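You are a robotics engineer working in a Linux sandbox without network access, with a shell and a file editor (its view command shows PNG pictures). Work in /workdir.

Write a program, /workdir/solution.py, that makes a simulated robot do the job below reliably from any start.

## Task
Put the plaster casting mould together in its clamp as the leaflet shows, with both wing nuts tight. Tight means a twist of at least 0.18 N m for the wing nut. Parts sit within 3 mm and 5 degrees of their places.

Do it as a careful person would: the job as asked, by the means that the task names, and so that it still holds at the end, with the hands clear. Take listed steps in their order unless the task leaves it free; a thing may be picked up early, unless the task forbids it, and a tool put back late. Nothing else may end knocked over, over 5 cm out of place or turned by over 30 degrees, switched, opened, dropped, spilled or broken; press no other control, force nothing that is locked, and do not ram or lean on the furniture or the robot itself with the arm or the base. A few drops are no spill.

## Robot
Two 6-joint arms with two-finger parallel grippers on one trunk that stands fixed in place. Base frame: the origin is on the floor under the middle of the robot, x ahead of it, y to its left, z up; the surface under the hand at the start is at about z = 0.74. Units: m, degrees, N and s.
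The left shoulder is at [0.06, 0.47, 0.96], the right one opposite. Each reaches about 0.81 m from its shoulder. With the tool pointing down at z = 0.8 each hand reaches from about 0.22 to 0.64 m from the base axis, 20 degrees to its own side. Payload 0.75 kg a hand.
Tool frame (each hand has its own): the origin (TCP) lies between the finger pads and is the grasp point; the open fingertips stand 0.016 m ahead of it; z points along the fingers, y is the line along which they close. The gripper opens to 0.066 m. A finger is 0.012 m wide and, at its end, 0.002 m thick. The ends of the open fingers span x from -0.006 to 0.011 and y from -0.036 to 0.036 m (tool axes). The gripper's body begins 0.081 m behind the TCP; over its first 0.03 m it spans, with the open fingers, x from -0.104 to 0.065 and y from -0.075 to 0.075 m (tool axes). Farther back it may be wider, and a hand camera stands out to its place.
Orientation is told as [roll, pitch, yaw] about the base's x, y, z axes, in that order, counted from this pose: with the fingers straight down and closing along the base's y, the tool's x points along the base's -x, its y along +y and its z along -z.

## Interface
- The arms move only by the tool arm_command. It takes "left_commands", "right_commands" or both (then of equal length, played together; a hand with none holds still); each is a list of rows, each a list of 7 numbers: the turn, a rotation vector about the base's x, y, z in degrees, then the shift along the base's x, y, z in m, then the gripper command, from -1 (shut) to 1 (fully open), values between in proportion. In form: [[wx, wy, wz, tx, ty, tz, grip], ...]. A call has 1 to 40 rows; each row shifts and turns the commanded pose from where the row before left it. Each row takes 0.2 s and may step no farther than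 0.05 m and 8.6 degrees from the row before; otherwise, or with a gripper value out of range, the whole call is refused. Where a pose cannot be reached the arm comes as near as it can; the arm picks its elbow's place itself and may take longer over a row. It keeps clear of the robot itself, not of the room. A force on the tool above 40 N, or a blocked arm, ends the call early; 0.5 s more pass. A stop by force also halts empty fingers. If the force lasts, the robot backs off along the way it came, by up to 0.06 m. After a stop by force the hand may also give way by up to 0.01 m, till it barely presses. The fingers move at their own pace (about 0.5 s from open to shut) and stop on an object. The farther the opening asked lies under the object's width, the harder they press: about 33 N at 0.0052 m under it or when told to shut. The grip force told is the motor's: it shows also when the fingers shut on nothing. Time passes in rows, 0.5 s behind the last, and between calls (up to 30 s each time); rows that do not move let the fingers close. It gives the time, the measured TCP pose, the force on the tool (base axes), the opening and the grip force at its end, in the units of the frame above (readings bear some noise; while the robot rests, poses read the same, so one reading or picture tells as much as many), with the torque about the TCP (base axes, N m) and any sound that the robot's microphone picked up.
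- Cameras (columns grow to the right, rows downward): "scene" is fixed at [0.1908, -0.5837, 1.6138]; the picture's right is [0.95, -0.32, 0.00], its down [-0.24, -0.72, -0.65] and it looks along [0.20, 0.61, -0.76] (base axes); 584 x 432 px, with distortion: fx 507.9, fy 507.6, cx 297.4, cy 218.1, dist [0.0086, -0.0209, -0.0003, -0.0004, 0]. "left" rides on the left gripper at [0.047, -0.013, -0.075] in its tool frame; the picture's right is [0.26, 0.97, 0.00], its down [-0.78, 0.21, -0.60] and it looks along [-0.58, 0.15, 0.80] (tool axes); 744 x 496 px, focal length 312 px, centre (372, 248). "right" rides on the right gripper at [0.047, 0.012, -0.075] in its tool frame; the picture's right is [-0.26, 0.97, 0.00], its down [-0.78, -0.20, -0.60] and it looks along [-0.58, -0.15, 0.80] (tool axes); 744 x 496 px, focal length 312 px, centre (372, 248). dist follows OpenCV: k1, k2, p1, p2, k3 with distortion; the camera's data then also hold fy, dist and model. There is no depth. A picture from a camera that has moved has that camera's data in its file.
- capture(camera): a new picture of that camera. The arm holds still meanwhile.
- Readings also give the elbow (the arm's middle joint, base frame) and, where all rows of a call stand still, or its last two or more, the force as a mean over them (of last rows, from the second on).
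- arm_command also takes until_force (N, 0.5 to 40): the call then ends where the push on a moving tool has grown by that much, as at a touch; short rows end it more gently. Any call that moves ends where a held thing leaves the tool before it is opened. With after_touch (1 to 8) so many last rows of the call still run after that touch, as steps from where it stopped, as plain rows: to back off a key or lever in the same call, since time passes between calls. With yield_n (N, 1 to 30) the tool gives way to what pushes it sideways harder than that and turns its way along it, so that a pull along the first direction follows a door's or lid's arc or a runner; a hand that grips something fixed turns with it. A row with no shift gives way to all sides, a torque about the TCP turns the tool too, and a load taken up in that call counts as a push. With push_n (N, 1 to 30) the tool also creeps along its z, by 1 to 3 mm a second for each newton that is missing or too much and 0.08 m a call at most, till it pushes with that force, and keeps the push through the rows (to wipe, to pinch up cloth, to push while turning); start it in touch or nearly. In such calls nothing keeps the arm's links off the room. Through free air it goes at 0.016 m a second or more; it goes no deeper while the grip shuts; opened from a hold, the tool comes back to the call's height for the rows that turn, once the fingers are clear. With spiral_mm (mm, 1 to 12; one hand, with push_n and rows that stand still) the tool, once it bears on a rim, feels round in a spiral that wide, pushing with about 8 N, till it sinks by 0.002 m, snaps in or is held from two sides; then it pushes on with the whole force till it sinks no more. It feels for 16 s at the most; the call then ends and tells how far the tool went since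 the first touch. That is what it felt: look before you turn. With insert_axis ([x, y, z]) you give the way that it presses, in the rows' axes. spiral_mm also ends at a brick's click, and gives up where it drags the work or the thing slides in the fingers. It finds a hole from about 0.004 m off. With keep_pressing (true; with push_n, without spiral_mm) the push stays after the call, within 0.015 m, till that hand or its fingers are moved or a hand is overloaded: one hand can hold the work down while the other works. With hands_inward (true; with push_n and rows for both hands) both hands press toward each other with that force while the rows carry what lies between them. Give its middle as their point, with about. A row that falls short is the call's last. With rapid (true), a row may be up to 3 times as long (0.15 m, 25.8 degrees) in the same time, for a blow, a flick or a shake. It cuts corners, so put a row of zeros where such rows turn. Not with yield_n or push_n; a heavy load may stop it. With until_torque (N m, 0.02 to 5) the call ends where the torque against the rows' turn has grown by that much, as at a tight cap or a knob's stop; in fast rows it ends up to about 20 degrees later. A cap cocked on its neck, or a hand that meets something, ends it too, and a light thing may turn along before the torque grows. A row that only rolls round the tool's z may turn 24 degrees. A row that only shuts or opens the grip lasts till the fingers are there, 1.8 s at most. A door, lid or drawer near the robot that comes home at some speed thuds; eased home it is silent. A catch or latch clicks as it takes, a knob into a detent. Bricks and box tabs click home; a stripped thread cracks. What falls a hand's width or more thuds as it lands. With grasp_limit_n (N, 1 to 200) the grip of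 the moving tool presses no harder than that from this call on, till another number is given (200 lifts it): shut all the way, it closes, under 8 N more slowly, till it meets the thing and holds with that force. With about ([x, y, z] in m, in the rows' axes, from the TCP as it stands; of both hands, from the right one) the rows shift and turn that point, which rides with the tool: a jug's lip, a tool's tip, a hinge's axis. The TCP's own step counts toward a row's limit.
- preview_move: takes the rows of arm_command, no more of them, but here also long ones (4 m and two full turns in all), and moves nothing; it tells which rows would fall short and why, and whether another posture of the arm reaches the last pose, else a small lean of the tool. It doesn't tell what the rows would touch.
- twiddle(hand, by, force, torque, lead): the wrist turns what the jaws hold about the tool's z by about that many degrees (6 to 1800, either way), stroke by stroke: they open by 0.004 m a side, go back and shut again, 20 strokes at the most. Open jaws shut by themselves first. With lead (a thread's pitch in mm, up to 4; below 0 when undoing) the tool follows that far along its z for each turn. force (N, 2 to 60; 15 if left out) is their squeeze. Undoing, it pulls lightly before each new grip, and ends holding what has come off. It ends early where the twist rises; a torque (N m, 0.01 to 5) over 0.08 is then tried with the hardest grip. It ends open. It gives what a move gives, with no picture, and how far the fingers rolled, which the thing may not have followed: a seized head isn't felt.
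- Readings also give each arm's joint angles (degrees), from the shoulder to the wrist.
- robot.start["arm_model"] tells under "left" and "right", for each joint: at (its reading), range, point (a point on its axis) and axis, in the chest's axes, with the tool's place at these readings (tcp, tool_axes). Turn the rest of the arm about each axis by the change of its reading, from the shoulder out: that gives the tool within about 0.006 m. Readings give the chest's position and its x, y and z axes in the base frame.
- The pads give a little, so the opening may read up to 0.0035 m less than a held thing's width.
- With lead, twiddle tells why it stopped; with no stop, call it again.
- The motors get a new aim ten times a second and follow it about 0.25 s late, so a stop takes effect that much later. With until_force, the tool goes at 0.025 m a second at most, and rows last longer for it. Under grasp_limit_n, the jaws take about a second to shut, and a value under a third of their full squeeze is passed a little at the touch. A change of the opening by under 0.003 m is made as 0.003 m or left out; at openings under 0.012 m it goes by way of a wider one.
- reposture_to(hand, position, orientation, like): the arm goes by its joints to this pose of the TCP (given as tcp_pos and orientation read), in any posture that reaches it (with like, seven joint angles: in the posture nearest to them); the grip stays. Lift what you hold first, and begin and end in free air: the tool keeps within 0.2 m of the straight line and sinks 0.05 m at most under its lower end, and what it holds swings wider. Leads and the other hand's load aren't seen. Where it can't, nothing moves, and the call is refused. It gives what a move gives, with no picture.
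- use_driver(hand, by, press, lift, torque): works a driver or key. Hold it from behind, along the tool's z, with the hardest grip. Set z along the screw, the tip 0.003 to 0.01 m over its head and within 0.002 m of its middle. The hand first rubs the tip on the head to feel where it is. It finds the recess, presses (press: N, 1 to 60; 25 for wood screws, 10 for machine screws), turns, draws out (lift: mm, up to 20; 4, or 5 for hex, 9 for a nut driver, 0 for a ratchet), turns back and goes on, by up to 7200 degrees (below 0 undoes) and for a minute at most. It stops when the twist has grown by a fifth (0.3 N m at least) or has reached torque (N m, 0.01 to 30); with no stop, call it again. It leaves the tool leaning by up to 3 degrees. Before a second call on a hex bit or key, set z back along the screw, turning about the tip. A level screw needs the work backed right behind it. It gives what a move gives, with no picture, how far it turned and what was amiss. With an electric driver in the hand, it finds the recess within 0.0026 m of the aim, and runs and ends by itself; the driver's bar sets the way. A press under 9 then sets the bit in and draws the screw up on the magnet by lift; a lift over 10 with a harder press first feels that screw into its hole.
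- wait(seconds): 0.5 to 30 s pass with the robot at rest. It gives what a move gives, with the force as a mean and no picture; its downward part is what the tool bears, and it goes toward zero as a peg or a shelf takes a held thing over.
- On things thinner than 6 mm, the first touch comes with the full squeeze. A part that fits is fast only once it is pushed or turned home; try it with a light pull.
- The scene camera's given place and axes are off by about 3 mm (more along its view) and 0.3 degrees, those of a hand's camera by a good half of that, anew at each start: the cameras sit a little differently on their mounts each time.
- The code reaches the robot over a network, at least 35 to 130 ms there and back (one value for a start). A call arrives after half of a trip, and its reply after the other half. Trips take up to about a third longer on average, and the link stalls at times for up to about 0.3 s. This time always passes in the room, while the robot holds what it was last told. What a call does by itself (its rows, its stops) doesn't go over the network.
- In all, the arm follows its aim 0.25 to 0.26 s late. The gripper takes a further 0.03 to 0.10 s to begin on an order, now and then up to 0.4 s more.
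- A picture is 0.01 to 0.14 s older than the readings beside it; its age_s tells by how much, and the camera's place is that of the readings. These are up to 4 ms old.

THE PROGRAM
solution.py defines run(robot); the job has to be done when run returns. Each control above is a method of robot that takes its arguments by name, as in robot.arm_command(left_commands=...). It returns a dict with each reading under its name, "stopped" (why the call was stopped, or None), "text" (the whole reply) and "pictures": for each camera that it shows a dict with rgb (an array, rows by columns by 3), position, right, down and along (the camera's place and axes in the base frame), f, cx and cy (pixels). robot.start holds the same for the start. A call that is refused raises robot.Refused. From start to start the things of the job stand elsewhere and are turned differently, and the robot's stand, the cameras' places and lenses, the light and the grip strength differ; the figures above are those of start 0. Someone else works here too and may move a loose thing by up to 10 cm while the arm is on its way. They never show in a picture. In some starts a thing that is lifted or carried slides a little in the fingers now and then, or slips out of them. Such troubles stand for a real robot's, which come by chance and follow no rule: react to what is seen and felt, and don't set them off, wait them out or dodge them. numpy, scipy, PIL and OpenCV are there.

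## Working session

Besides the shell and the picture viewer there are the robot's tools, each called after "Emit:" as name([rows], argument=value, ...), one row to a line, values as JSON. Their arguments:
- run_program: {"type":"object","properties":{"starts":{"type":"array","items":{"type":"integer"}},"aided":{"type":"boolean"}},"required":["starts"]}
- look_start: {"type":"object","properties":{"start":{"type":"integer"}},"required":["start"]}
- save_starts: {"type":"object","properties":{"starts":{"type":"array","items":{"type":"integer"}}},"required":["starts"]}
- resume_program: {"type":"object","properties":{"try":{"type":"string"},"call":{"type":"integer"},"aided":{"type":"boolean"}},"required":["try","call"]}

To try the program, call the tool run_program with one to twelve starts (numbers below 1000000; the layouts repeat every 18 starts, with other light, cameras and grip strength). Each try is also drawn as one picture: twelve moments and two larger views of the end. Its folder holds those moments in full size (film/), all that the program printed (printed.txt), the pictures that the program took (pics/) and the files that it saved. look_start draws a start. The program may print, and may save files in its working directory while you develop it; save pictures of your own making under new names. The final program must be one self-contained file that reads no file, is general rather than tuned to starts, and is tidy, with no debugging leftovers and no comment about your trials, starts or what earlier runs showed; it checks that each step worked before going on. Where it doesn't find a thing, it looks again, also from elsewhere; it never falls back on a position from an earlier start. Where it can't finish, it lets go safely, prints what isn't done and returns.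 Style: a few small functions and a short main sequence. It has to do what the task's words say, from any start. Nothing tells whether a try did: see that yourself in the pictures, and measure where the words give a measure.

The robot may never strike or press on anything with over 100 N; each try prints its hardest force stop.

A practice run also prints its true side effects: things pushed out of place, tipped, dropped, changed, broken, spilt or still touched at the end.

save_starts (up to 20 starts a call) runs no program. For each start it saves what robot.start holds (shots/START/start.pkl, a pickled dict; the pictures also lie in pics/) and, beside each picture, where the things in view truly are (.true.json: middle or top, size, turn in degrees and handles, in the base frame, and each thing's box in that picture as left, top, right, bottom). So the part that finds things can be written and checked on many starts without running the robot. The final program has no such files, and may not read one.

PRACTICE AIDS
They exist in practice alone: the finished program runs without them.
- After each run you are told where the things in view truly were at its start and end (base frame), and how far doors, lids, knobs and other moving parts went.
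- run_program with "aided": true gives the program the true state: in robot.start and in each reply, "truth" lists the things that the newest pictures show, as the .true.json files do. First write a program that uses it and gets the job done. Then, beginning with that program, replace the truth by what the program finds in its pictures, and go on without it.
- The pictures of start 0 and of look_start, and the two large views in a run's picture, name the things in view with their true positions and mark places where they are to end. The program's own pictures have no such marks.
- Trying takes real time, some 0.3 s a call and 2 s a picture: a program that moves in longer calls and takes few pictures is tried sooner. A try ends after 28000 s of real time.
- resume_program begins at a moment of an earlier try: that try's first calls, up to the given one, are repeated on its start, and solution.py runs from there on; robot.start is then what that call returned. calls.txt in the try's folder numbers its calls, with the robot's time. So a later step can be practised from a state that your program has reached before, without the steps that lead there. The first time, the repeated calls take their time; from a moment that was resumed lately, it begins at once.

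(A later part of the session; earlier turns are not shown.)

```bash
cd /workdir; cat src/p5_plan.py src/p6_handle.py
```

```text
# ---------------------------------------------------------------- choosing grasps

BACK_OFF, REGRASP, DEAD_END, SHORTLIST = 45, 2.5, 40, 40
Pinch = namedtuple("Pinch", "place direction width opening cost slant lean past", defaults=(0, 0, 0, 0))
PINCHES = {
    "foot": [Pinch((0, 0, 15), a, 42, 62, past=5) for a in range(0, 180, 15)],
    "side": [Pinch((0, 37, z), 0, 16, 36, cost, slant=40, lean=20) for z, cost in ((53, 0), (58, 1.5))],
    "collar": [Pinch(carry(turn("z", a), np.array([0, 43, 8.5])), a, 24, 44, slant=30) for a in range(0, 360, 90)],
    "bar": [Pinch((0, y, 3), 90, 50, 66, (y / 30) ** 2, slant=16) for y in range(-60, 61, 15)]
    + [Pinch((x, 0, 3), 90, 10, 24, cost=5, lean=20) for x in (-20, 20)],
    "nut": [Pinch((0, 0, 7), 0, 38, 58, slant=20, lean=15, past=5)]
    + [Pinch((0, 0, 2.5), a, 18, 52, cost=2, lean=10, past=7) for a in range(60, 121, 5)]
    + [Pinch((0, y, 10), 90, 4, 22, cost=3, slant=24, lean=10, past=5) for y in (-17, 17)],
}


class Grasp:
    """The tool tilts about the line of the jaws. To reach far it may also slant or lean; the part then gives way."""

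    def __init__(self, pinch, flip, tilt, slant, lean):
        self.width, self.tilt, self.slant, self.lean = pinch.width, tilt, slant, lean
        self.opening = min(WIDEST, round(pinch.opening + (abs(slant) + abs(lean)) * (pinch.width > 10) / 2))
        x, y, z = pinch.place
        z = max(z, 2.5 + self.opening / 2 * abs(np.sin(np.radians(lean)))) + 5.5 * abs(np.sin(np.radians(tilt)))
        self.at = shift(x, y, z) @ turn("z", pinch.direction + flip)
        self.firm = slant == 0 and abs(lean) <= 5 and pinch.width > 5
        self.awkward = (max(0, abs(tilt) - 30) / 8) ** 2 + pinch.cost  # What it costs more to seat a part so.
        self.cost = pinch.cost + (tilt / 30) ** 2 + abs(slant) / 4 + abs(lean) / 3
        self.past = pinch.past * np.sin(np.radians(tilt))  # Tilted fingers reach past the middle of a round part.
        self.pose = self.skewed(1)

    def skewed(self, share):
        return (self.at @ turn("z", share * self.slant) @ shift(x=-self.past)
                @ turn("x", share * self.lean) @ turn("y", self.tilt) @ DOWN @ shift(*-TIP))


@lru_cache(None)
def grasps(kind):
    return [Grasp(pinch, *angles) for pinch in PINCHES[kind] for angles in product(
        (0, 180), range(-55, 56, 5), np.unique(np.linspace(-pinch.slant, pinch.slant, 9)), range(-pinch.lean, pinch.lean + 1, 5))]


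def discourage(kind, grasp):
    """Make grasps like one that has failed dearer."""
    for other in grasps(kind):
        other.cost += 1.5 * (other.width == grasp.width and abs(other.tilt - grasp.tilt) <= 10)


class Target:
    """Where a part may go, the cost of going there, and how high above it a part that misses would land."""

    def __init__(self, local, cost, step=None, base=None):
        self.local, self.cost, self.step, self.base = local, cost, step, base
        self.rim, self.outward = (step.rim, step.outward) if step else (0, 0)

    def pose(self, height=0, outward=0):
        return shift(z=height) @ (self.base.pose() if self.base else np.eye(4)) @ self.local @ shift(y=outward)

    def above(self):
        return self.pose(self.rim + 16, 2 * self.outward)


def strain(arm, tools, above):
    """What it costs an arm to work at these tool poses and at those above them; infinite if it can't."""
    q = arm.aim(tools)
    stretch = np.maximum(*(norm(wrist(arm.hand, T), axis=-1) for T in (tools, above)))
    fine = (stretch < REACH - 2) & ((q > LIMITS[0]) & (q < LIMITS[1])).all(-1)
    cost = (np.maximum(0, stretch - 575) / 20) ** 2 + (q[..., 3] / 90) ** 2 + (q[..., 5] / 130) ** 4 + (20 / q[..., 4]) ** 2
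    return np.where(fine, cost, np.inf)


def take_costs(arm, poses, grasp):
    return strain(arm, poses @ grasp, shift(z=20) @ poses @ grasp)


def put_costs(arm, targets, tools):
    """For each target and each of these grasps, the cost of putting the part there."""
    poses, above = (np.array(column)[:, None] @ tools for column in zip(*((t.pose(), t.above()) for t in targets)))
    return strain(arm, poses, above) + [[t.cost] for t in targets]


def fits(cell, arm, thing, T, opening):
    """Whether the opened hand has room at T and on its way there."""
    obstacles = cell.obstacles(but=[thing]) + [TABLE_TOP]
    return all(clearance(*body, *obstacle) > cell.margin for back in (5, BACK_OFF)
               for body in arm.body(T @ shift(z=-back), opening) for obstacle in obstacles)


def can_take(cell, arm, thing, grasp):
    return (clearance(gripper(grasp.opening - 5, arm.hand), grasp.pose, thing.shape, np.eye(4)) > -0.1
            and fits(cell, arm, thing, thing.pose() @ grasp.pose, grasp.opening))


def let_go(width):
    return min(WIDEST, round(width + 12))


def cheapest(table, allowed, count=1):
    """The indices of the lowest finite entries of a table that are allowed."""
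    order = np.argsort(table, None)[:min(15 * SHORTLIST, np.isfinite(table).sum())]
    return list(islice((i for i in zip(*np.unravel_index(order, table.shape)) if allowed(*i)), count))


def free_spots(cell, thing, seats):
    """Targets on the table; the best are those from which a part can be taken to a seat with a new grasp."""
    firm = [g for g in grasps(thing.kind) if g.firm]
    table = np.array([put_costs(arm, seats, np.array([g.pose for g in firm])) + [g.cost + g.awkward for g in firm]
                      for arm in cell.arms])
    endings = cheapest(table, lambda a, s, g: fits(
        cell, cell.arms[a], thing, seats[s].pose() @ firm[g].pose, let_go(firm[g].width)), SHORTLIST)
    poses = np.array([shift(x, y) @ turn("z", yaw) @ shift(*-thing.shape.centre[:2]) for x in range(320, 620, 55)
                      for y in range(-400, 401, 50) for yaw in range(0, SYMMETRY[thing.kind], 30)])
    onward = np.min([np.full(len(poses), DEAD_END)] + [
        table[a, s, g] + take_costs(cell.arms[a], poses, firm[g].pose) for a, s, g in endings], 0)
    obstacles = cell.obstacles(but=[thing])
    return [Target(T, REGRASP + cost) for T, cost in zip(poses, onward)
            if carry(T, thing.shape.sole)[:, 0].min() > 280
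            and all(clearance(thing.shape, T, *obstacle) >= 30 for obstacle in obstacles)]


def best_target(cell, arm, thing, tool, width, targets):
    """The cheapest target for a part in this grasp, with its cost."""
    table = put_costs(arm, targets, tool[None])[:, 0] if targets else np.zeros(0)
    for (t,) in cheapest(table, lambda t: fits(cell, arm, thing, targets[t].pose() @ tool, let_go(width))):
        return table[t], targets[t]
    return np.inf, None


Move = namedtuple("Move", "cost thing arm grasp targets", defaults=(np.inf, None, None, None, None))


def access(cell, thing):
    """The least cost of taking a part at all."""
    options = grasps(thing.kind)
    table = np.array([take_costs(arm, thing.pose(), np.array([g.pose for g in options])) + [g.cost for g in options]
                      for arm in cell.arms])
    return min([np.inf] + [table[i] for i in cheapest(table, lambda a, g: can_take(cell, cell.arms[a], thing, options[g]))])


def best_move(cell, thing, targets):
    """The cheapest way to take a part to one of the targets."""
    best, seating = Move(), any(t.step for t in targets)
    usable = [g for g in grasps(thing.kind) if g.firm or not seating]
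    tools = np.array([g.pose for g in usable])
    for arm in cell.arms if targets else ():
        taking = take_costs(arm, thing.pose(), tools) + [g.cost + seating * g.awkward for g in usable]
        least = taking + (put_costs(arm, targets, tools).min(0) if seating else min(t.cost for t in targets))
        for (g,) in cheapest(least, lambda g: can_take(cell, arm, thing, usable[g]), SHORTLIST):
            if least[g] < best.cost:
                cost = taking[g] + best_target(cell, arm, thing, tools[g], usable[g].width, targets)[0]
                best = Move(cost, thing, arm, usable[g], targets) if cost < best.cost else best
    return best


def plan(cell, things, seats):
    """The best next move of one of the things: to a seat, or to a spot where it can be grasped better."""
    for cell.margin in (5, 3, 1):
        moves = [best_move(cell, thing, seats) for thing in things]
        if min(move.cost for move in moves) > REGRASP + 2:
            moves += [best_move(cell, thing, free_spots(cell, thing, seats)) for thing in things]
        best = min(moves, key=lambda move: move.cost)
        if best.cost < DEAD_END:
            return best
    raise Trouble(f"the {things[0].kind} is out of reach")


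# ---------------------------------------------------------------- picking and placing

COLLAR_Z = FOOT_FLOOR + SIDE_HEIGHT - RECESS
BAR_Z = BOARD_TOP + COLLAR_Z + COLLAR_HEIGHT
THREAD_Z = ROD_TOP - 7.2
Step = namedtuple("Step", "name kind pose rim outward leans", defaults=(0, (0,)))
STEPS = [
    Step("foot", "foot", shift(z=BOARD_TOP), RECESS),
    Step("back side", "side", shift(z=FOOT_FLOOR) @ turn("z", -90), RECESS, 5, leans=range(0, 16, 3)),
    Step("left side", "side", shift(z=FOOT_FLOOR), RECESS, 5),
    Step("right side", "side", shift(z=FOOT_FLOOR) @ turn("z", 180), RECESS, 5),
    Step("front side", "side", shift(z=FOOT_FLOOR) @ turn("z", 90), RECESS, 6),
    Step("collar", "collar", shift(z=COLLAR_Z), RECESS),
    Step("bar", "bar", shift(z=BAR_Z), ROD_TOP - BAR_Z),
    Step("left wing nut", "nut", shift(0, ROD_Y, THREAD_Z), ROD_TOP - THREAD_Z),
    Step("right wing nut", "nut", shift(0, -ROD_Y, THREAD_Z), ROD_TOP - THREAD_Z),
]
MOULD = Shape(square(56, 56, BOARD_TOP, BAR_Z, PLASTER), box(-25, 25, -103, 103, BAR_Z, BAR_Z + BAR_HEIGHT), step=5)
FINGERTIPS = TIP + [[0, 10, 0], [0, -10, 0]]


def seats(cell, step):
    """The poses in which a part may go into its place. The sides and the collar go by the foot."""
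    base = cell.foot if step.kind in ("side", "collar") else cell.clamp
    heel = shift(*SHAPES[step.kind].sole[0])
    return [Target(step.pose @ turn("z", yaw) @ heel @ turn("x", lean) @ inv(heel), lean / 2, step, base)
            for yaw in range(0, 360, 15 if step.kind == "nut" else SYMMETRY[step.kind]) for lean in step.leans]


def seated(cell, step):
    """The part that is in a step's place, if any."""
    return next((thing for thing in cell.parts if thing.seat is step), None)


def next_step(cell, thing):
    return next(step for step in STEPS if step.kind == thing.kind and not seated(cell, step))


def offsets(thing, pose):
    """How far the corners of a part's sole lie from where they would be at a pose."""
    return carry(thing.pose(), thing.shape.sole) - carry(pose, thing.shape.sole)


def check_hold(cell, arm, watched=False, poses=()):
    """See how the part lies in the hand, with the other hand's camera too if it watches; it may have slid or turned."""
    thing = arm.load
    fingertips = inv(thing.local()) @ shift(*TIP)
    thing.drift(SLIP / 2, fingertips)
    views = [cell.look(eye) for eye in [arm] + [cell.other(arm)] * watched]
    tool, obstacles = arm.tool.pose(), cell.obstacles() + [TABLE_TOP]
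    up = tool[2, :3]
    moves = [np.r_[-way * up, 0, 0, 0] for way in (0, -5, 5, 10)] + [
        np.r_[0, 0, 0, angle * axis] for angle in (-7, 7) for axis in (up, np.eye(3)[1])]
    for _ in range(3):
        rivals = [shift(*TIP) @ twist(move) @ shift(*-TIP) @ thing.local() for move in moves] + list(poses)
        rivals = [T for T in rivals if all(clearance(thing.shape, tool @ T, *obstacle) > -4 for obstacle in obstacles)]
        if not measure_from(views, thing, rivals, 2 * SLIP, fingertips):
            break


def close_in(cell, arm, thing, tool):
    """Bring the open fingers round a part, to a pose in its frame; gives whether they got there."""
    thing.origin = thing.pose()
    cell.park(but=arm)
    cell.travel(arm, arm.within_reach(thing.origin @ tool @ shift(z=-BACK_OFF)))
    for back, tolerance in ((22, 2.5), (0, 1.5)):
        cell.look(arm)
        if thing.lost or norm(offsets(thing, thing.origin), axis=1).max() > 15:
            raise Trouble(f"the {thing.kind} is not where it was")
        if not arm.settle(arm.within_reach(thing.pose() @ tool @ shift(z=-back)), FINGERTIPS, tolerance):
            return False
    return True


def back_off(arm):
    arm.slide(arm.within_reach(arm.tool.pose() @ shift(z=-BACK_OFF)))


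def pick(cell, move):
    """Take a part and lift it."""
    arm, thing, grasp = move.arm, move.thing, move.grasp
    arm.opening = grasp.opening
    if close_in(cell, arm, thing, grasp.pose):
        arm.grip(0)
    if arm.opening or abs(arm.width - grasp.width) > 7 or arm.width < 0.8:
        arm.grip(grasp.opening)
        back_off(arm)
        cell.look(arm)
        discourage(thing.kind, grasp)
        raise Trouble(f"the fingers did not close on the {thing.kind} as they should")
    arm.load = thing.put(inv(arm.tool.pose()) @ thing.pose(), loose(2, 2), arm.tool)
    arm.slide(arm.within_reach(shift(z=25) @ arm.tool.pose()))
    check_hold(cell, arm, poses=[] if grasp.firm else [inv(grasp.skewed(share)) for share in (0.5, 0)])


def insert(cell, arm, target):
    """Bring the held part down into its place.

    A side is drawn in against the foot's boss, which centres it. The bar and the nuts may feel for the rods.
    """
    thing, rim, outward = arm.load, target.rim, target.outward
    entered = rim - 2.5

    def tool(height, outward=0):
        return target.pose(height, outward) @ inv(thing.local())

    def height():
        check_hold(cell, arm, watched=bool(target.step))
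        return offsets(thing, target.pose())[:, 2].mean()

    def aside():
        return norm(offsets(thing, target.pose())[:, :2].mean(0)) > 3 + outward / 2

    for attempt in range(5):
        for lift, tolerance in ((9, 2.5), (5, 1.1 if target.step and not outward else 2)):
            height()
            arm.settle(tool(rim + lift, outward), carry(thing.local(), thing.shape.sole), tolerance)
        hovering = arm.command
        arm.slide(tool(rim + 2, outward), tool(rim + 1, -outward / 2), tool(rim - 5, -outward / 2))
        if not target.step:
            return
        now = height()
        if now > max(1.5, rim - 6):
            circle = [turn("z", a) @ [2.5, 0, -2 - a / 60, 0] for a in range(0, 361, 45)]
            arm.slide(tool(now + 2), *[shift(*v[:3]) @ tool(now, -outward / 4) for v in circle], tool(now - 8))
            now = height()
        if now > entered and attempt and thing.kind in ("bar", "nut") and not aside():
            arm.send(arm.rows(arm.command, 1) * 2, push_n=5, spiral_mm=4, insert_axis=[0, 0, -1])
            now = height()
        if 2.5 < now < entered and not aside():
            arm.slide(tool(-5))
            now = height()
        if abs(now) < min(entered, 4.5) and not aside():
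            return
        arm.send(arm.rows(hovering, 0.3))
        arm.slide(shift(z=8) @ arm.tool.pose())
        arm.synchronise()
    raise Trouble(f"the {thing.kind} does not go into its place")


def check_seat(cell, arm, thing):
    """See with both cameras that a part has stayed in its seat; if not, it counts as loose again."""
    views = [cell.look(eye) for eye in (arm, cell.other(arm))]
    scores = [score for score in (agreement(view, thing) for view in views) if score is not None]
    if min(scores, default=1) < 0.7:
        seat = thing.local()
        nearby = [shift(z=z) @ seat for z in (0, 3, 6)]
        measure_from([view for view in views if agreement(view, thing) is not None], thing, nearby, loose(2.5, 3))
        if max(thing.score, *scores) < TRUSTED:
            thing.lose()
        elif norm(offsets(thing, thing.parent.pose() @ seat), axis=1).max() > 3.5 + 5 * (thing.kind == "nut"):
            thing.put(thing.pose(), loose(1, 1)).seat = None
        else:
            thing.put(seat, PLAY[thing.kind], thing.parent)


def place(cell, arm, target):
    """Put the held part down at a target, draw back and see where it is."""
    thing, step = arm.load, target.step
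    down, above = (T @ inv(thing.local()) for T in (target.pose(), target.above()))
    cell.travel(arm, arm.within_reach(above))
    if step:
        cell.watch(arm, thing, target.pose(), [down, above, down @ shift(z=-BACK_OFF)])
    insert(cell, arm, target)
    arm.load = None
    arm.grip(let_go(arm.width))
    if step:
        thing.put(step.pose, PLAY[thing.kind], target.base).seat = step
    else:
        thing.put(upright(thing.pose()), flat(2, 2))
    back_off(arm)
    if step:
        check_seat(cell, arm, thing)
    else:
        cell.look(arm)


def target_for_load(cell, arm, targets):
    """The best target for the way that a part really lies in the hand, if any."""
    for cell.margin in (4, 2, 0, -3):
        target = best_target(cell, arm, arm.load, inv(arm.load.local()), arm.width, targets)[1]
        if target:
            return target
    return None


def set_down(cell):
    """Put whatever is held on a free spot of the table, or else back where it came from."""
    for arm in cell.arms:
        if arm.load:
            spots = free_spots(cell, arm.load, seats(cell, next_step(cell, arm.load)))
            place(cell, arm, target_for_load(cell, arm, spots) or Target(arm.load.origin, 0))


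def carry_out(cell, move):
    """Pick a part and put it at one of the move's targets, or else on the table."""
    try:
        pick(cell, move)
        target = target_for_load(cell, move.arm, move.targets)
        if target:
            place(cell, move.arm, target)
        set_down(cell)
    except Trouble as trouble:
        print(f"Trying again, since {trouble}.")
        if move.arm.load:
            discourage(move.thing.kind, move.grasp)
        with suppress(Trouble):
            set_down(cell)
    cell.find([move.thing])


def hemmed_in(cell, thing):
    """Whether the finished mould would make a part much harder to take."""
    cell.margin = 5
    now, cell.reserved = access(cell, thing), [(MOULD, cell.clamp.pose())]
    later, cell.reserved = access(cell, thing), []
    return later > now + 2 * REGRASP


def fetch_early(cell):
    """Bring out the parts that the finished mould would hem in."""
    for thing, _ in product(cell.parts[1:], range(3)):
        if not thing.lost and hemmed_in(cell, thing):
            move = best_move(cell, thing, free_spots(cell, thing, seats(cell, next_step(cell, thing))))
            if move.cost < DEAD_END:
                carry_out(cell, move)


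def assemble(cell, step):
    """Do one step of the leaflet."""
    for _ in range(10):
        if seated(cell, step):
            return
        parts = [thing for thing in cell.things if thing.kind == step.kind and not thing.seat]
        if all(thing.lost for thing in parts):
            cell.find(parts)
        if all(thing.lost for thing in parts):
            raise Trouble(f"the {step.kind} was not found")
        carry_out(cell, plan(cell, [thing for thing in parts if not thing.lost], seats(cell, step)))
    raise Trouble(f"the {step.name} could not be put in place")
```

```bash
cd /workdir; cat src/p7_nuts.py src/p8_main.py; cat build.py; cat dev/tail.py dev/full.py dev/e15.py; cat runs/034_start22/printed.txt
```

```text
# ---------------------------------------------------------------- the wing nuts

PITCH, PUSHING, PRISED, PASSING = 1.25, 22, 26, 52
PIVOT = np.array([[0, 0, TIP[2]]])
LAST_ROLL, BACKLASH = 165, 35
NEARLY_DOWN, SNUG, TIGHT = 1.5, 0.3, 0.5


class Spanner:
    """Turns a wing nut by pushing on its wings with both fingertips, which works with a tilted hand too."""

    def __init__(self, cell, nut):
        self.cell, self.nut = cell, nut
        for self.tilt, self.arm in product(range(4, 50, 3), cell.arms):
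            if np.isfinite(strain(self.arm, self.pose(), self.pose(raised=True))):
                break
        else:
            raise Trouble(f"the {nut.seat.name} is out of reach")
        cell.park(but=self.arm)
        self.arm.opening = PASSING
        cell.travel(self.arm, self.pose(raised=True))
        cell.look(self.arm)

    def pose(self, roll=0, raised=False):
        point = self.nut.pose()[:3, 3] + [0, 0, 6 + self.tilt / 12 + raised * (20 + 0.4 * self.tilt)]
        return (shift(*point) @ turn("z", bearing(point - SHOULDER[self.arm.hand])) @ turn("y", -self.tilt) @ DOWN
                @ turn("z", roll) @ shift(*-PIVOT[0]))

    def roll(self):
        return SIGNS[self.arm.hand][5] * self.arm.linkage.q[5]

    def roll_to(self, roll, **options):
        goal = np.r_[self.arm.command[:5], SIGNS[self.arm.hand][5] * roll]
        self.arm.send(self.arm.rows(goal, 1), **options)

    def torque(self):
        return -self.arm.tool.pose()[:3, 2] @ self.arm.reply[self.arm.hand + "_torque"]

    def gap(self):
        """How high the nut stands above the bar."""
        return self.nut.local()[2, 3] - BAR_Z - BAR_HEIGHT

    def engage(self):
        """Set the fingertips between the wings; gives the roll at which they will meet them."""
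        wings = bearing(inv(self.pose())[:3, :3] @ self.nut.pose()[:3, 1]) - 90
        first = (wings + 90 + LAST_ROLL - 5) % 180 - LAST_ROLL + 5
        self.roll_to(first)
        self.arm.settle(self.pose(first), PIVOT, 1.3)
        self.arm.grip(PUSHING)
        return first + BACKLASH

    def release(self, met):
        """Rise clear of the wings and see where the nut has got to."""
        turned = max(0, self.roll() - met)
        self.nut.put(self.nut.local() @ turn("z", -turned) @ shift(z=-PITCH * turned / 360), PLAY["nut"], self.cell.clamp)
        self.arm.opening = PASSING
        self.arm.slide(self.pose(self.roll() - 8, raised=True))
        self.arm.synchronise()
        self.cell.look(self.arm)

    def run_down(self):
        """Spin the nut down till it almost touches the bar; any further, it would tip the bar."""
        for _ in range(24):
            if self.gap() < NEARLY_DOWN + 0.15:
                return
            met = self.engage()
            self.roll_to(min(LAST_ROLL, met + 360 * (self.gap() - NEARLY_DOWN) / PITCH), until_torque=SNUG)
            self.release(met)
        raise Trouble(f"the {self.nut.seat.name} does not run down its thread")

    def tighten(self, torque):
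        """Turn in small steps till the nut holds out against a torque."""
        for _ in range(10):
            met, held = self.engage(), False
            for roll in np.arange(met - 5, LAST_ROLL, 10):
                self.roll_to(roll, until_torque=2 * TIGHT)
                stopped = self.arm.reply["stopped"] or ""
                held = self.torque() > torque or "torque" in stopped or self.arm.width > PRISED
                if held or stopped:
                    break
            self.release(met)
            if held and self.gap() < NEARLY_DOWN:
                return
        raise Trouble(f"the {self.nut.seat.name} does not get tight")


def fasten(cell):
    """Run both nuts down, then tighten them in turn, so that the bar stays level."""
    left, right = (seated(cell, step) for step in STEPS[-2:])
    for nut in (left, right):
        Spanner(cell, nut).run_down()
    for nut, torque in ((right, SNUG), (left, TIGHT), (right, TIGHT), (left, TIGHT)):
        Spanner(cell, nut).tighten(torque)


# ---------------------------------------------------------------- the job

def withdraw(cell):
    """Put down whatever is held and take both hands out of the way."""
    for action in (set_down, Cell.park):
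        try:
            action(cell)
        except Trouble as trouble:
            print(f"While withdrawing, {trouble}.")


def run(robot):
    cell = Cell(robot)
    try:
        cell.survey()
        fetch_early(cell)
        for step in STEPS:
            assemble(cell, step)
        fasten(cell)
        print("The mould is together and both wing nuts are tight.")
    except Trouble as trouble:
        missing = [step.name for step in STEPS if not seated(cell, step)]
        print(f"Stopped: {trouble}. Not done: {', '.join(missing + ['tightening'])}.")
    withdraw(cell)
import sys,glob
parts=[open(f).read() for f in sorted(glob.glob('/workdir/src/p*.py'))]
if len(sys.argv)>1: parts+=[open('/workdir/dev/tail.py').read()]+[open('/workdir/dev/'+a).read() for a in sys.argv[1:]]
src=''.join(parts); compile(src,'solution.py','exec'); open('/workdir/solution.py','w').write(src); print(src.count('\n'),'lines')

# ======== development only
import pickle, time, os, sys, traceback
np.set_printoptions(linewidth=200, suppress=True, precision=1)
DBG = dict(n=0, calls=0, cell=None, t0=time.time(), truth=None)
def frames_of(c): return c.things + [f for a in c.arms for f in (a.linkage, a.tool, a.fingers, a.camera)] + [c.scene]
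def snapshot(c):
    F = frames_of(c); ix = lambda f: None if f is None else F.index(f)
    enc = lambda v: ('frame', ix(v)) if isinstance(v, Frame) else ('step', v.name) if isinstance(v, Step) else v
    keep = lambda o, skip: {k: enc(v) for k, v in vars(o).items() if k not in skip}
    return dict(mean=c.belief.mean.copy(), cov=c.belief.cov.copy(), frames=[keep(f, ('belief', 'shape')) for f in F],
                arms=[keep(a, ('robot', 'reply', 'view')) for a in c.arms])
def restore(c, s):
    F = frames_of(c); dec = lambda v: F[v[1]] if isinstance(v, tuple) and len(v) == 2 and isinstance(v[0], str) and v[0] == 'frame' else next(x for x in STEPS if v[1].startswith(x.name)) if isinstance(v, tuple) and len(v) == 2 and isinstance(v[0], str) and v[0] == 'step' else v
    c.belief.mean, c.belief.cov = s['mean'].copy(), s['cov'].copy()
    for o, d in list(zip(F, s['frames'])) + list(zip(c.arms, s['arms'])): vars(o).update({k: dec(v) for k, v in d.items()})
    for a in c.arms: a.fingers.shape = fingers(round(a.width, 1))
def say(*a): print('[%d %.0fs]' % (DBG['calls'], DBG.get('time', 0)), *a, flush=True)
def mark(name):
    pickle.dump(snapshot(DBG['cell']), open('mark_%d.pkl' % DBG['calls'], 'wb')); say('MARK', name)
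class Spy:
    def __init__(s, r): s.r, s.start, s.Refused = r, r.start, getattr(r, 'Refused', Exception)
    def __getattr__(s, name):
        def call(**k):
            DBG['calls'] += 1; out = getattr(s.r, name)(**k)
            if 'time_s' in out: DBG['time'] = out['time_s']
            if out.get('truth'): DBG['truth'] = out['truth']
            if name == 'capture': DBG['pic'] = out['pictures'][k['camera']]
            else:
                if out.get('stopped'): say('STOPPED', out['stopped'])
                for l in out['text'].split('\n'):
                    if any(w in l.lower() for w in ('sound', 'short', 'heard')): say('TEXT', l[:200])
            return out
        return call
_look = Cell.look
def look_dbg(self, arm=None, seek=()):
    before = snapshot(self); t = time.process_time()
    pre = arm and arm.camera.pose()
    view = _look(self, arm, seek); DBG['n'] += 1
    pickle.dump(dict(pic=DBG['pic'], before=before, after=snapshot(self), hand=arm and arm.hand, seek=list(seek), truth=DBG['truth']), open('look_%03d.pkl' % DBG['n'], 'wb'))
    say('look', DBG['n'], arm.hand if arm else 'scene', ' '.join('%s%s' % (t.kind[:2], '?' if t.lost else '') + ('%.0f' % (t.score * 100) if t.score is not None else '') for t in self.things if t.score is not None or t.lost),
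        '' if not arm else 'jump %s' % untwist(inv(pre) @ arm.camera.pose()), '%.1fs' % (time.process_time() - t))
    return view
Cell.look = look_dbg
def start_cell(robot, resume=None, calls=0):
    robot = Spy(robot); DBG['calls'] = calls
    if resume: robot.start = pickle.load(open('/workdir/shots/0/start.pkl', 'rb'))
    c = DBG['cell'] = Cell(robot)
    if resume:
        restore(c, pickle.load(open(resume, 'rb')))
        for a in c.arms: a.reply = robot.r.start
    return c
def trace(owner, name, show):
    f = owner[name] if isinstance(owner, dict) else getattr(owner, name)
    def g(*a, **k):
        c0 = DBG['calls']; t = time.process_time(); out = f(*a, **k)
        try: msg = show(out, DBG['calls'] - c0, time.process_time() - t, *a, **k)
        except Exception as e: msg = 'trace error %r' % e
        if msg: say(msg)
        return out
    if isinstance(owner, dict): owner[name] = g
    else: setattr(owner, name, g)
def gdesc(g): return 't%d s%d l%d w%d' % (g.tilt, g.slant, g.lean, g.width)
G_ = globals()
trace(G_, 'plan', lambda m, n, t, *a: 'PLAN %s at %s %s %s cost %.1f %s margin %d %.1fs' % (m.thing.kind, m.thing.middle(), m.arm.hand, gdesc(m.grasp), m.cost, 'seat' if m.targets[0].step else 'SPOT', a[0].margin, t))
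trace(G_, 'pick', lambda ok, n, t, c, m: 'PICK %s %s %s w %.1f' % (m.thing.kind, m.arm.hand, gdesc(m.grasp), m.arm.width) + (' in hand %s score %.2f' % (untwist(m.thing.local() @ m.grasp.pose), m.thing.score or -1)))
trace(Arm, 'settle', lambda o, n, t, a, goal, pts, tol: '  settle %d calls miss %s max %.1f q %s' % (n, (a.miss(goal, pts) / LEVEL).mean(0), norm(a.miss(goal, pts), axis=1).max(), a.linkage.q.round()))
def held(ok, n, t, c, a, watched=False, poses=()):
    th = a.load; T = DBG.get('target'); tr = [np.array(x['centre']) * 1000 - [0, 0, 740] - th.middle() for x in DBG['truth'] or [] if th.kind in x['name']]
    return '  held w %.1f sc %s %s' % (a.width, th.score, untwist(th.local() @ DOWN)) + (' off %s rot %s' % (offsets(th, T.pose()).mean(0), untwist(th.pose() @ inv(T.pose()))[3:]) if T else '') + (' err %s' % -min(tr, key=norm) if tr else '')
trace(G_, 'check_hold', held)
def truth_of(*names): return [(round(x['centre'][2] * 1000 - 740), x['yaw'], x['tilt']) for x in DBG['truth'] or [] if any(n in x['name'] for n in names)]
trace(Spanner, '__init__', lambda o, n, t, s, c, nut: 'SPANNER %s %s tilt %d gap %.2f' % (nut.seat.name, s.arm.hand, s.tilt, s.gap()))
trace(Spanner, 'release', lambda o, n, t, s, met: 'REL met %.0f gap %.2f yaw %.0f %s' % (met, s.gap(), bearing(s.nut.local()[:, 0]) % 180, truth_of('nut', 'bar')))
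trace(Spanner, 'roll_to', lambda o, n, t, s, *a, **k: s.arm.width < 40 and 'roll %.0f T %.2f w %.1f lag %s' % (s.roll(), s.torque(), s.arm.width, (s.arm.command - s.arm.linkage.q).round(1)))
_place = place
def place(cell, arm, target):
    DBG['target'] = target; th = arm.load; say('PLACE', th.kind, target.step.name if target.step else 'spot', untwist(target.local), 'cost %.1f' % target.cost); _place(cell, arm, target)
    say('PLACED', th.kind, 'off', untwist(inv(target.pose()) @ th.pose()), 'score %.2f' % (th.score or -1), 'UNSEATED' * bool(target.step and not th.seat)); mark('placed'); DBG['target'] = None
_run = run
trace(Cell, '__init__', lambda o, n, t, c, r: DBG.update(cell=c))
trace(Cell, 'survey', lambda o, n, t, c: mark('surveyed'))
trace(Spanner, 'run_down', lambda o, n, t, s: mark('down'))
def run(robot):
    try: _run(Spy(robot))
    except Exception: print(traceback.format_exc())
    mark('end'); say('real %.0f cpu %.0f' % (time.time() - DBG['t0'], time.process_time()))
def run(robot):
    c=start_cell(robot,'/workdir/runs/027_start22/mark_161.pkl',161)
    for a in c.arms:
        a.read(robot.start); a.command=a.linkage.q; a.in_step=False
    a=c.arms[1]
    th=min([t for t in c.things if t.kind=='side'],key=lambda t:norm(t.middle()[:2]-[364,-143])); th.fell=True
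    a.grip(66); a.slide(shift(z=40)@a.tool.pose()); a.synchronise()
    heel=shift(0,44.8,0)
    for u0,depth in ((5,8),(4,14),(3,5)):
        def tool(P,theta,press,flip):
            Q=P@heel@turn('x',theta)@inv(heel)
            tip=carry(Q,np.array([0,22+u0*9/70,u0])); d=P[:3,2]
            return shift(*tip)@shift(z=-press)@turn('z',bearing(d))@turn('y',-12)@turn('z',flip)@DOWN@shift(*-TIP)
        P=th.pose(); flip=min((0,180),key=lambda f:strain(a,tool(P,0,0,f),tool(P,0,-40,f)))
        a.opening=0.
        c.travel(a,tool(P,0,-45,flip))
        for back in (20,4):
            c.look(a); P=th.pose(); a.settle(tool(P,0,-back,flip),TIP[None],1.2)
        c.look(a); P=th.pose()
        sag=a.command-a.linkage.q
        for way in ([(0,0),(0,depth)],[(t,depth) for t in (10,20,30)],[(t,depth*.8) for t in (40,50)],[(t,depth*.5) for t in (60,70)],[(80,0),(90,0)]):
            rows=[]
            for w in way: rows+=a.rows(a.aim(tool(P,*w,flip))+sag,0.05)
            a.send(rows); v=c.capture(a); 
            pickle.dump(dict(pic=DBG['pic'],before=snapshot(c),after=snapshot(c),hand='right',seek=[],truth=DBG['truth']),open('look_%03d.pkl'%(DBG['calls']),'wb'))
            say(w,len(rows),[(x['centre'],x['yaw'],x['tilt']) for x in DBG['truth'] if 'side' in x['name'] and x['centre'][2]<0.79 and x['centre'][1]<-0.05],a.reply['right_contact_force'],'tip',carry(inv(P)@a.tool.pose(),TIP))
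        a.send(a.rows(a.aim(shift(z=60)@shift(*-15*P[:3,2])@tool(P,90,0,flip))+sag,0.2)); a.synchronise()
        a.grip(66); c.look(a); c.find([th]); say('now',th.lost,th.pose().round(2))
        if th.lost or not tipped(th.pose()): break
    mark('end')
[166 337s] look 1 right le79 si100 si100 nu95 jump [ 0.6 -1.  -0.3 -0.1 -0.1  0.3] 0.5s
[169 340s]   settle 3 calls miss [ 0.4 -0.7 -0.4] max 0.8 q [ 53.  42.  78. -10.  71. -34.]
[170 340s] look 2 right le79 si100 si100 nu96 jump [ 0.7 -1.1 -0.6  0.  -0.1  0. ] 0.5s
[171 342s]   settle 1 calls miss [-0.6 -0.3 -1.1] max 0.8 q [ 53.  44.  78. -10.  69. -33.]
[172 342s] look 3 right le79 si100 jump [ 0.8 -1.2 -0.6  0.  -0.   0.1] 0.4s
[174 345s] (0, 8) 7 [([0.571, -0.103, 0.775], 55.0, 0), ([0.364, -0.141, 0.759], 0.0, 83)] [-4.4, -4.2, 10.7] tip [-0.3 22.1  1.6]
[176 347s] (30, 8) 6 [([0.571, -0.103, 0.775], 55.0, 0), ([0.364, -0.13, 0.771], 0.0, 57)] [-4.6, -4.8, 8.9] tip [-0.5 23.9 -8.8]
[178 348s] (50, 6.4) 4 [([0.571, -0.103, 0.775], 55.0, 0), ([0.364, -0.116, 0.777], 0.0, 34)] [-3.7, -3.5, 6.4] tip [ -0.6  27.2 -18.1]
[180 350s] (70, 4.0) 4 [([0.571, -0.103, 0.775], 55.0, 0), ([0.363, -0.118, 0.777], 0.0, 26)] [-4.4, -5.8, 3.0] tip [  0.4  36.1 -17.8]
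[182 351s] (90, 0) 3 [([0.571, -0.103, 0.775], 55.0, 0), ([0.363, -0.149, 0.755], 0.0, 90)] [-4.8, -6.9, 2.0] tip [ -0.3  40.8 -18.6]
[185 355s] look 4 right le79 si100 nu93 nu95 jump [ 0.6 -0.3 -0.5 -0.  -0.1 -0.1] 0.7s
[185 355s] now False [[  -1.    -0.     0.   363.9]
 [  -0.    -0.    -1.  -111.2]
 [   0.    -1.     0.    44.5]
 [   0.     0.     0.     1. ]]
[187 357s] look 5 right le79 si100 si100 nu91 jump [ 0.3 -2.3 -1.1 -0.1  0.   0.2] 0.4s
[189 360s]   settle 2 calls miss [0.1 0.9 0.7] max 0.9 q [ 53.  42.  78.  -9.  71. -34.]
[190 360s] look 6 right le79 si100 si100 nu100 jump [ 0.9 -1.2 -0.4  0.  -0.1 -0. ] 0.3s
[192 362s]   settle 2 calls miss [-0.3 -0.3 -0.4] max 0.5 q [ 53.  44.  78. -10.  69. -33.]
[193 362s] look 7 right le79 si100 jump [ 0.5 -1.1 -0.8 -0.  -0.   0. ] 0.3s
[195 365s] (0, 14) 9 [([0.571, -0.103, 0.775], 55.0, 0), ([0.363, -0.149, 0.755], 0.0, 90)] [-6.6, -6.7, 7.4] tip [-2.1 21.7  0.1]
[197 367s] (30, 14) 6 [([0.571, -0.103, 0.775], 55.0, 0), ([0.364, -0.139, 0.768], -1.0, 65)] [-5.0, -7.4, 5.4] tip [ -3.6  24.  -10.5]
[199 369s] (50, 11.200000000000001) 4 [([0.571, -0.103, 0.775], 55.0, 0), ([0.364, -0.134, 0.771], -2.0, 56)] [-4.3, -5.8, 4.9] tip [ -4.9  25.8 -16.3]
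[201 370s] (70, 7.0) 4 [([0.571, -0.103, 0.775], 55.0, 0), ([0.364, -0.141, 0.755], -2.0, 90)] [-4.5, -7.0, 2.1] tip [ -5.4  29.6 -19.6]
[203 372s] (90, 0) 4 [([0.571, -0.103, 0.775], 55.0, 0), ([0.364, -0.141, 0.755], -2.0, 90)] [-5.0, -6.8, 2.3] tip [ -6.4  30.  -22. ]
[206 376s] look 8 right le79 si100 si70 nu93 nu94 jump [ 0.5 -1.4 -0.3 -0.1 -0.1  0.1] 3.7s
[206 376s] now False [[   0.    -0.2    1.   332.9]
 [   1.     0.    -0.  -148.8]
 [  -0.     1.     0.2  -16.1]
 [   0.     0.     0.     1. ]]
[209 385s] look 9 right le79 si100 jump [0.1 0.3 0.2 0.  0.1 0.1] 3.7s
[211 393s]   settle 2 calls miss [0.1 0.6 1.3] max 0.7 q [ 53.  43.  77.  -9.  72. 148.]
[212 393s] look 10 right le79 si100 jump [ 1.3  0.8 -1.  -0.   0.   0.1] 0.3s
[214 396s]   settle 2 calls miss [-0.5 -0.5  0. ] max 0.8 q [ 53.  44.  77.  -9.  70. 148.]
[215 396s] look 11 right le79 si100 jump [ 1.6 -0.1  0.2 -0.   0.   0.1] 0.2s
[217 398s] (0, 5) 5 [([0.571, -0.103, 0.775], 55.0, 0), ([0.364, -0.141, 0.755], -2.0, 90)] [-5.6, -4.9, 11.2] tip [-1.1 21.2  4.5]
[219 399s] (30, 5) 6 [([0.571, -0.103, 0.775], 55.0, 0), ([0.364, -0.129, 0.77], -2.0, 60)] [-5.4, -4.8, 11.0] tip [-1.1 23.  -7.4]
[221 401s] (50, 4.0) 4 [([0.571, -0.103, 0.775], 55.0, 0), ([0.365, -0.114, 0.777], -2.0, 34)] [-2.9, -1.9, 7.9] tip [ -0.6  26.7 -18.3]
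[223 402s] (70, 2.5) 4 [([0.571, -0.103, 0.775], 55.0, 0), ([0.366, -0.151, 0.755], 3.0, 90)] [-5.0, -7.2, 2.0] tip [  1.6  40.9 -15.5]
[225 404s] (90, 0) 3 [([0.571, -0.103, 0.775], 55.0, 0), ([0.366, -0.151, 0.755], 3.0, 90)] [-6.3, -8.9, 6.4] tip [  1.5  43.3 -15.8]
[228 407s] look 12 right le79 si100 jump [-1.  -0.8 -2.7  0.4  0.1 -0. ] 0.2s
[228 407s] now False [[  -1.     0.     0.1  366.2]
 [  -0.1    0.    -1.  -108.2]
 [  -0.    -1.    -0.    44.7]
 [   0.     0.     0.     1. ]]
[228 407s] MARK end
```

```bash
cd /workdir; grep -l "slipped" runs/*/printed.txt; for r in 033_start43 033_start52; do echo == $r; grep -n -B6 -A6 "slipped" runs/$r/printed.txt | cut -c1-200 | head -90; done
```

```text
runs/033_start43/printed.txt
runs/033_start52/printed.txt
== 033_start43
287-[356 737s] PLAN bar at [374.8  99.3   6. ] left t35 s0 l0 w50 cost 3.6 seat margin 5 0.3s
288-[358 740s] look 136 left cl89 le81 ba88 nu86 nu77 jump [-1.3 -0.8  0.3 -0.  -0.1  0. ] 0.6s
289-[359 742s]   settle 1 calls miss [ 0.4  1.3 -1. ] max 1.5 q [ 64.  58.  57. -27.  89. -47.]
290-[360 742s] look 137 left cl71 le81 ba85 nu84 jump [-1.8  0.1  0.2 -0.1  0.   0. ] 0.6s
291-[362 744s]   settle 2 calls miss [-1.4 -0.3  0.1] max 1.4 q [ 62.  58.  61. -27.  84. -45.]
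292-[364 748s] STOPPED stopped in row 4 (left hand): the held thing left the tool; the commanded pose is now the measured one
293:Trying again, since the bar has slipped out of the hand.
294-[367 754s] look 138 scene cl57 le81 fo74 co86 ba66 nu?0 nu?41  1.5s
295-[367 754s] PLAN bar at [373.3 102.7   6. ] left t35 s0 l0 w50 cost 3.6 seat margin 5 0.4s
296-[370 762s] look 139 left cl94 le81 ba?0 nu83 nu91 jump [-0.8 -0.7 -0.1 -0.  -0.2 -0. ] 2.6s
297-Trying again, since the bar is not where it was.
298-[372 770s] look 140 scene cl57 le81 fo75 co86 ba?0 nu?0 nu?33  2.5s
299-[374 775s] look 141 left cl79 le81 fo89 co72 ba95 nu93 nu? jump [-1.2  0.7  1.2  0.2  0.3 -0.1] 3.7s
--
334-[423 870s]   settle 2 calls miss [ 0.1  1.3 -2.1] max 1.6 q [ 68.  61.  47. -14.  75. 101.]
335-[426 872s] look 159 left cl89 le81 fo99 co41 si87 si75 nu71 nu89 jump [ 0.5  0.6 -0.6  0.1 -0.1  0. ] 1.0s
336-[426 872s]   held w 38.8 sc 0.8895838260650635 [ 6.9  0.1 25.2 -0.1 15.4 -0.1] err [-0.6 -2.4  0.7]
337-[426 872s] PICK nut left t-15 s0 l0 w38 w 38.8 in hand [-0.1  0.   1.5 -0.1  0.4 -0.1] score 0.89
338-[426 872s] PLACE nut left wing nut [  0.   85.  137.8   0.    0.  -15. ] cost 0.0
339-[427 876s] STOPPED stopped in row 4 (left hand): the held thing left the tool; the commanded pose is now the measured one
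340:Trying again, since the nut has slipped out of the hand.
341-[430 882s] look 160 scene cl50 le81 fo61 co89 ba72 nu?12 nu?26  0.9s
342-[432 886s] look 161 right cl99 le81 fo96 co72 ba79 si95 nu87 nu79 jump [ 0.  -0.4 -0.6 -0.1  0.3  0.1] 3.0s
343-[432 886s] PLAN nut at [465.2  95.4  10.1] left t30 s0 l0 w38 cost 3.0 seat margin 5 1.0s
344-[436 902s] look 162 left cl99 le81 fo83 nu90 jump [-0.5  1.9  0.3  0.1 -0.1 -0.3] 0.6s
345-[437 904s]   settle 1 calls miss [-0.9 -0.2  0.2] max 1.0 q [ 35.  38.  96.  39.  26. 119.]
346-[438 904s] look 163 left cl98 le81 fo87 nu87 jump [-0.7  0.7  0.7  0.1 -0.2  0. ] 0.5s
== 033_start52
89-[129 324s] PLAN side at [ 478.3 -178.8   35. ] right t5 s0 l0 w16 cost 3.0 SPOT margin 5 4.0s
90-[133 342s] look 55 right cl82 le81 fo65 si100 si98 nu92 jump [-1.6 -1.6  0.3 -0.1  0.3  0.1] 1.1s
91-[135 345s]   settle 2 calls miss [ 1.1 -0.8  1.1] max 1.5 q [ 37.  42.  70.  -6.  70. -74.]
92-[136 345s] look 56 right cl82 le81 fo81 si100 si96 nu93 jump [-2.3 -1.2 -1.   0.1  0.1  0.1] 0.7s
93-[139 348s]   settle 3 calls miss [-0.7  1.1  1.2] max 1.4 q [ 37.  44.  71.  -6.  67. -74.]
94-[141 352s] STOPPED stopped in row 4 (right hand): the held thing left the tool; the commanded pose is now the measured one
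95:Trying again, since the side has slipped out of the hand.
96-[144 357s] look 57 scene cl70 le81 fo87 co?14 ba83 si91 si97 si72 si?9 nu?26 nu?0  6.8s
97-[144 357s] PLAN side at [ 486.4 -182.9   35. ] right t5 s0 l0 w16 cost 3.0 SPOT margin 5 2.7s
98-[147 371s] look 58 right cl91 le81 fo73 co? si100 si97 nu? nu92 jump [-2.5 -0.5 -0.3  0.1  0.2  0. ] 1.0s
99-[149 374s]   settle 2 calls miss [ 1.  -0.   2.8] max 1.4 q [ 36.  43.  69.  -6.  70. -77.]
100-[150 374s] look 59 right cl83 le81 fo84 co? si100 nu? nu94 jump [-2.5 -1.6 -1.   0.   0.1 -0. ] 0.8s
101-[153 378s]   settle 3 calls miss [ 0.3 -0.1  1.2] max 0.5 q [ 36.  44.  71.  -6.  67. -76.]
--
119-[176 411s]   settle 3 calls miss [-0.2 -1.3  2.9] max 1.7 q [ 60.  52.  56.   1.  76. -27.]
120-[179 414s] look 66 left le81 co? si30 si92 nu77 nu87 jump [-0.5  1.1  0.  -0.1  0.   0. ] 0.6s
121-[179 414s]   held w 17.3 sc 0.7205805159957974 [ -3.3 -37.3  83.4   0.   -5.5   1. ] err [-1.7  3.3  1.9]
122-[179 414s] PICK side left t5 s0 l0 w16 w 17.3 in hand [-2.1 -0.3 14.2 -0.  -0.5  1. ] score 0.72
123-[179 414s] PLACE side left side [ 0.  0. 14.  0.  0.  0.] cost 0.0
124-[180 419s] STOPPED stopped in row 1 (left hand): the held thing left the tool; the commanded pose is now the measured one
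125:Trying again, since the side has slipped out of the hand.
126-[183 424s] look 67 scene cl76 le81 fo86 co?19 ba88 si91 si97 si92 si?0 nu?27 nu?0  21.7s
127-[183 424s] PLAN side at [ 728.4 -144.1   35. ] right t-55 s0 l0 w16 cost 9.4 SPOT margin 5 3.2s
128-[186 456s] look 68 right le81 co? si? nu? nu? jump [-0.4 -1.   1.   0.1  0.1  0.1] 0.2s
129-[187 457s]   settle 1 calls miss [-0.  -0.3 -0.2] max 0.3 q [ 32.  60.  54. -57.  24.  68.]
130-[188 457s] look 69 right le81 co? si? nu? nu? jump [-0.4 -1.2  0.9  0.1  0.1  0.1] 0.2s
131-[190 459s]   settle 2 calls miss [-1.3  0.1 -1. ] max 1.4 q [ 32.  67.  42. -49.  27.  57.]
```

```bash
cd /workdir; cat dev/lib.py dev/show.py dev/rp.sh dev/t17.py; ls dev; ls runs/034_start22 | head -40
```

```text
import sys,os,glob,pickle,json,time
os.environ.setdefault('OMP_NUM_THREADS','1'); os.environ.setdefault('OPENBLAS_NUM_THREADS','1')
for f in sorted(glob.glob('/workdir/src/p*.py')): exec(compile(open(f).read(),f,'exec'))
np.set_printoptions(linewidth=200,suppress=True,precision=2)
sys.path.insert(0,'/workdir')
from mont import mont
def draw(view,z=1,things=None):
    im=cv2.resize(np.ascontiguousarray(view.rgb[:,:,::-1]).astype(np.uint8),None,fx=z,fy=z,interpolation=cv2.INTER_CUBIC)
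    for t in things or view.known():
        o=Outline(view,t,2000); off,sure=o.match(1.5)
        for p,a,b in zip(o.pixels,off,sure): cv2.circle(im,tuple(((p+.5)*z-.5).round().astype(int)),1 if z>1 else 0,(255,0,0) if abs(a)<1.5 and b>.15 else (0,0,255),-1)
    return im
def truths(s):
    out={}
    for f in sorted(glob.glob(f'/workdir/shots/{s}/pics/*.true.json')):
        for x in json.load(open(f))['things']: out[(x['name'],tuple(x['centre']))]=x
    return [(x['name'].split()[-1],x['centre'][0]*1000,x['centre'][1]*1000,x['yaw']) for x in out.values()]
exec(compile(open('/workdir/dev/tail.py').read(),'tail.py','exec'))
if not os.environ.get("LOUD"): say=lambda *a:0
def rundir(r):
    r=str(r).split('.'); return glob.glob('/workdir/runs/%03d_start%s'%(int(r[0]),r[1] if len(r)>1 else '*'))[0]
class Replay:
    Refused=KeyError
    def __init__(s): s.start=pickle.load(open('/workdir/shots/0/start.pkl','rb')); s.pic=None
    def capture(s,camera): return {'pictures':{camera:s.pic}}
def load(r,n,when='after'):
    d=pickle.load(open(rundir(r)+'/look_%03d.pkl'%n,'rb')); R=Replay(); R.pic=d['pic']; c=Cell(R); restore(c,d[when])
    arm={a.hand:a for a in c.arms}.get(d['hand'])
    v=View(d['pic'],arm.camera if arm else c.scene,c.things+([a.fingers for a in c.arms] if arm else []))
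    return c,arm,v,d
from lib import *
# show.py run n,n,n [cols] [zoom x0 y0 x1 y1] [raw]
a=sys.argv[1:]; raw='raw' in a; a=[x for x in a if x!='raw']; ims=[]
for n in a[1].split(','):
    r,n=n.split(':') if ':' in n else (a[0],n)
    c,arm,v,d=load(r,int(n)); z=int(a[3]) if len(a)>3 else 1
    im=cv2.resize(np.ascontiguousarray(v.rgb[:,:,::-1]).astype(np.uint8),None,fx=z,fy=z,interpolation=cv2.INTER_CUBIC) if raw else draw(v,z)
    im=cv2.copyMakeBorder(im,0,496*z-im.shape[0],0,744*z-im.shape[1],0)
    if len(a)>4: x0,y0,x1,y1=[int(k)*z for k in a[4:8]]; im=im[y0:y1,x0:x1].copy()
    cv2.putText(im,'%s:%s'%(r,n),(5,im.shape[0]-8),0,0.7,(255,0,255),2); ims.append(im)
mont(ims,int(a[2]) if len(a)>2 else 2)
#!/bin/bash
cd /workdir/dev; (python replay.py 0/2 "$@" & python replay.py 1/2 "$@"; wait) 2>&1 | sort
from lib import *
for r,n in [(27,1),(27,3),(26,1),(26,2)]:
    try: c,arm,v,d=load(r,n)
    except Exception as e: print(r,n,e); continue
    t=[t for t in c.things if t.kind=='side' and t.anchor is not None and tipped(t.pose())]
    print(r,n,d['hand'],[untwist(x.pose()) for x in t])
    if not t: t=[t for t in c.things if t.kind=='side' and t.lost]
    for x in t:
        T0=x.pose() if x.anchor is not None else None
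        if T0 is not None: x.lose()
        x.fell=True
        t0=time.time(); search(v,[x]); print('  ',x.lost,x.score,x.anchor is not None and untwist(x.pose()),x.anchor is not None and x.middle(),v.leads,time.time()-t0)
bundle.py
cmp.py
e1.py
e10.py
e11.py
e12.py
e13.py
e14.py
e15.py
e2.py
e3.py
e4.py
e5.py
e6.py
e7.py
e8.py
e9.py
ed.py
ev.py
feat.py
feat2.py
feat3.py
full.py
lib.py
log.py
relook.py
replay.py
rp.sh
show.py
t1.py
t10.py
t11.py
t12.py
t13.py
t14.py
t15.py
t16.py
t17.py
t18.py
t19.py
t2.py
t3.py
t4.py
t5.py
t6.py
t7.py
t8.py
t9.py
tail.py
tr.py
calls.txt
film
film.png
look_001.pkl
look_002.pkl
look_003.pkl
look_004.pkl
look_005.pkl
look_006.pkl
look_007.pkl
look_008.pkl
look_009.pkl
look_010.pkl
look_011.pkl
look_012.pkl
look_174.pkl
look_176.pkl
look_178.pkl
look_180.pkl
look_182.pkl
look_195.pkl
look_197.pkl
look_199.pkl
look_201.pkl
look_203.pkl
look_217.pkl
look_219.pkl
look_221.pkl
look_223.pkl
look_225.pkl
mark_228.pkl
pics
printed.txt
solution.py
```

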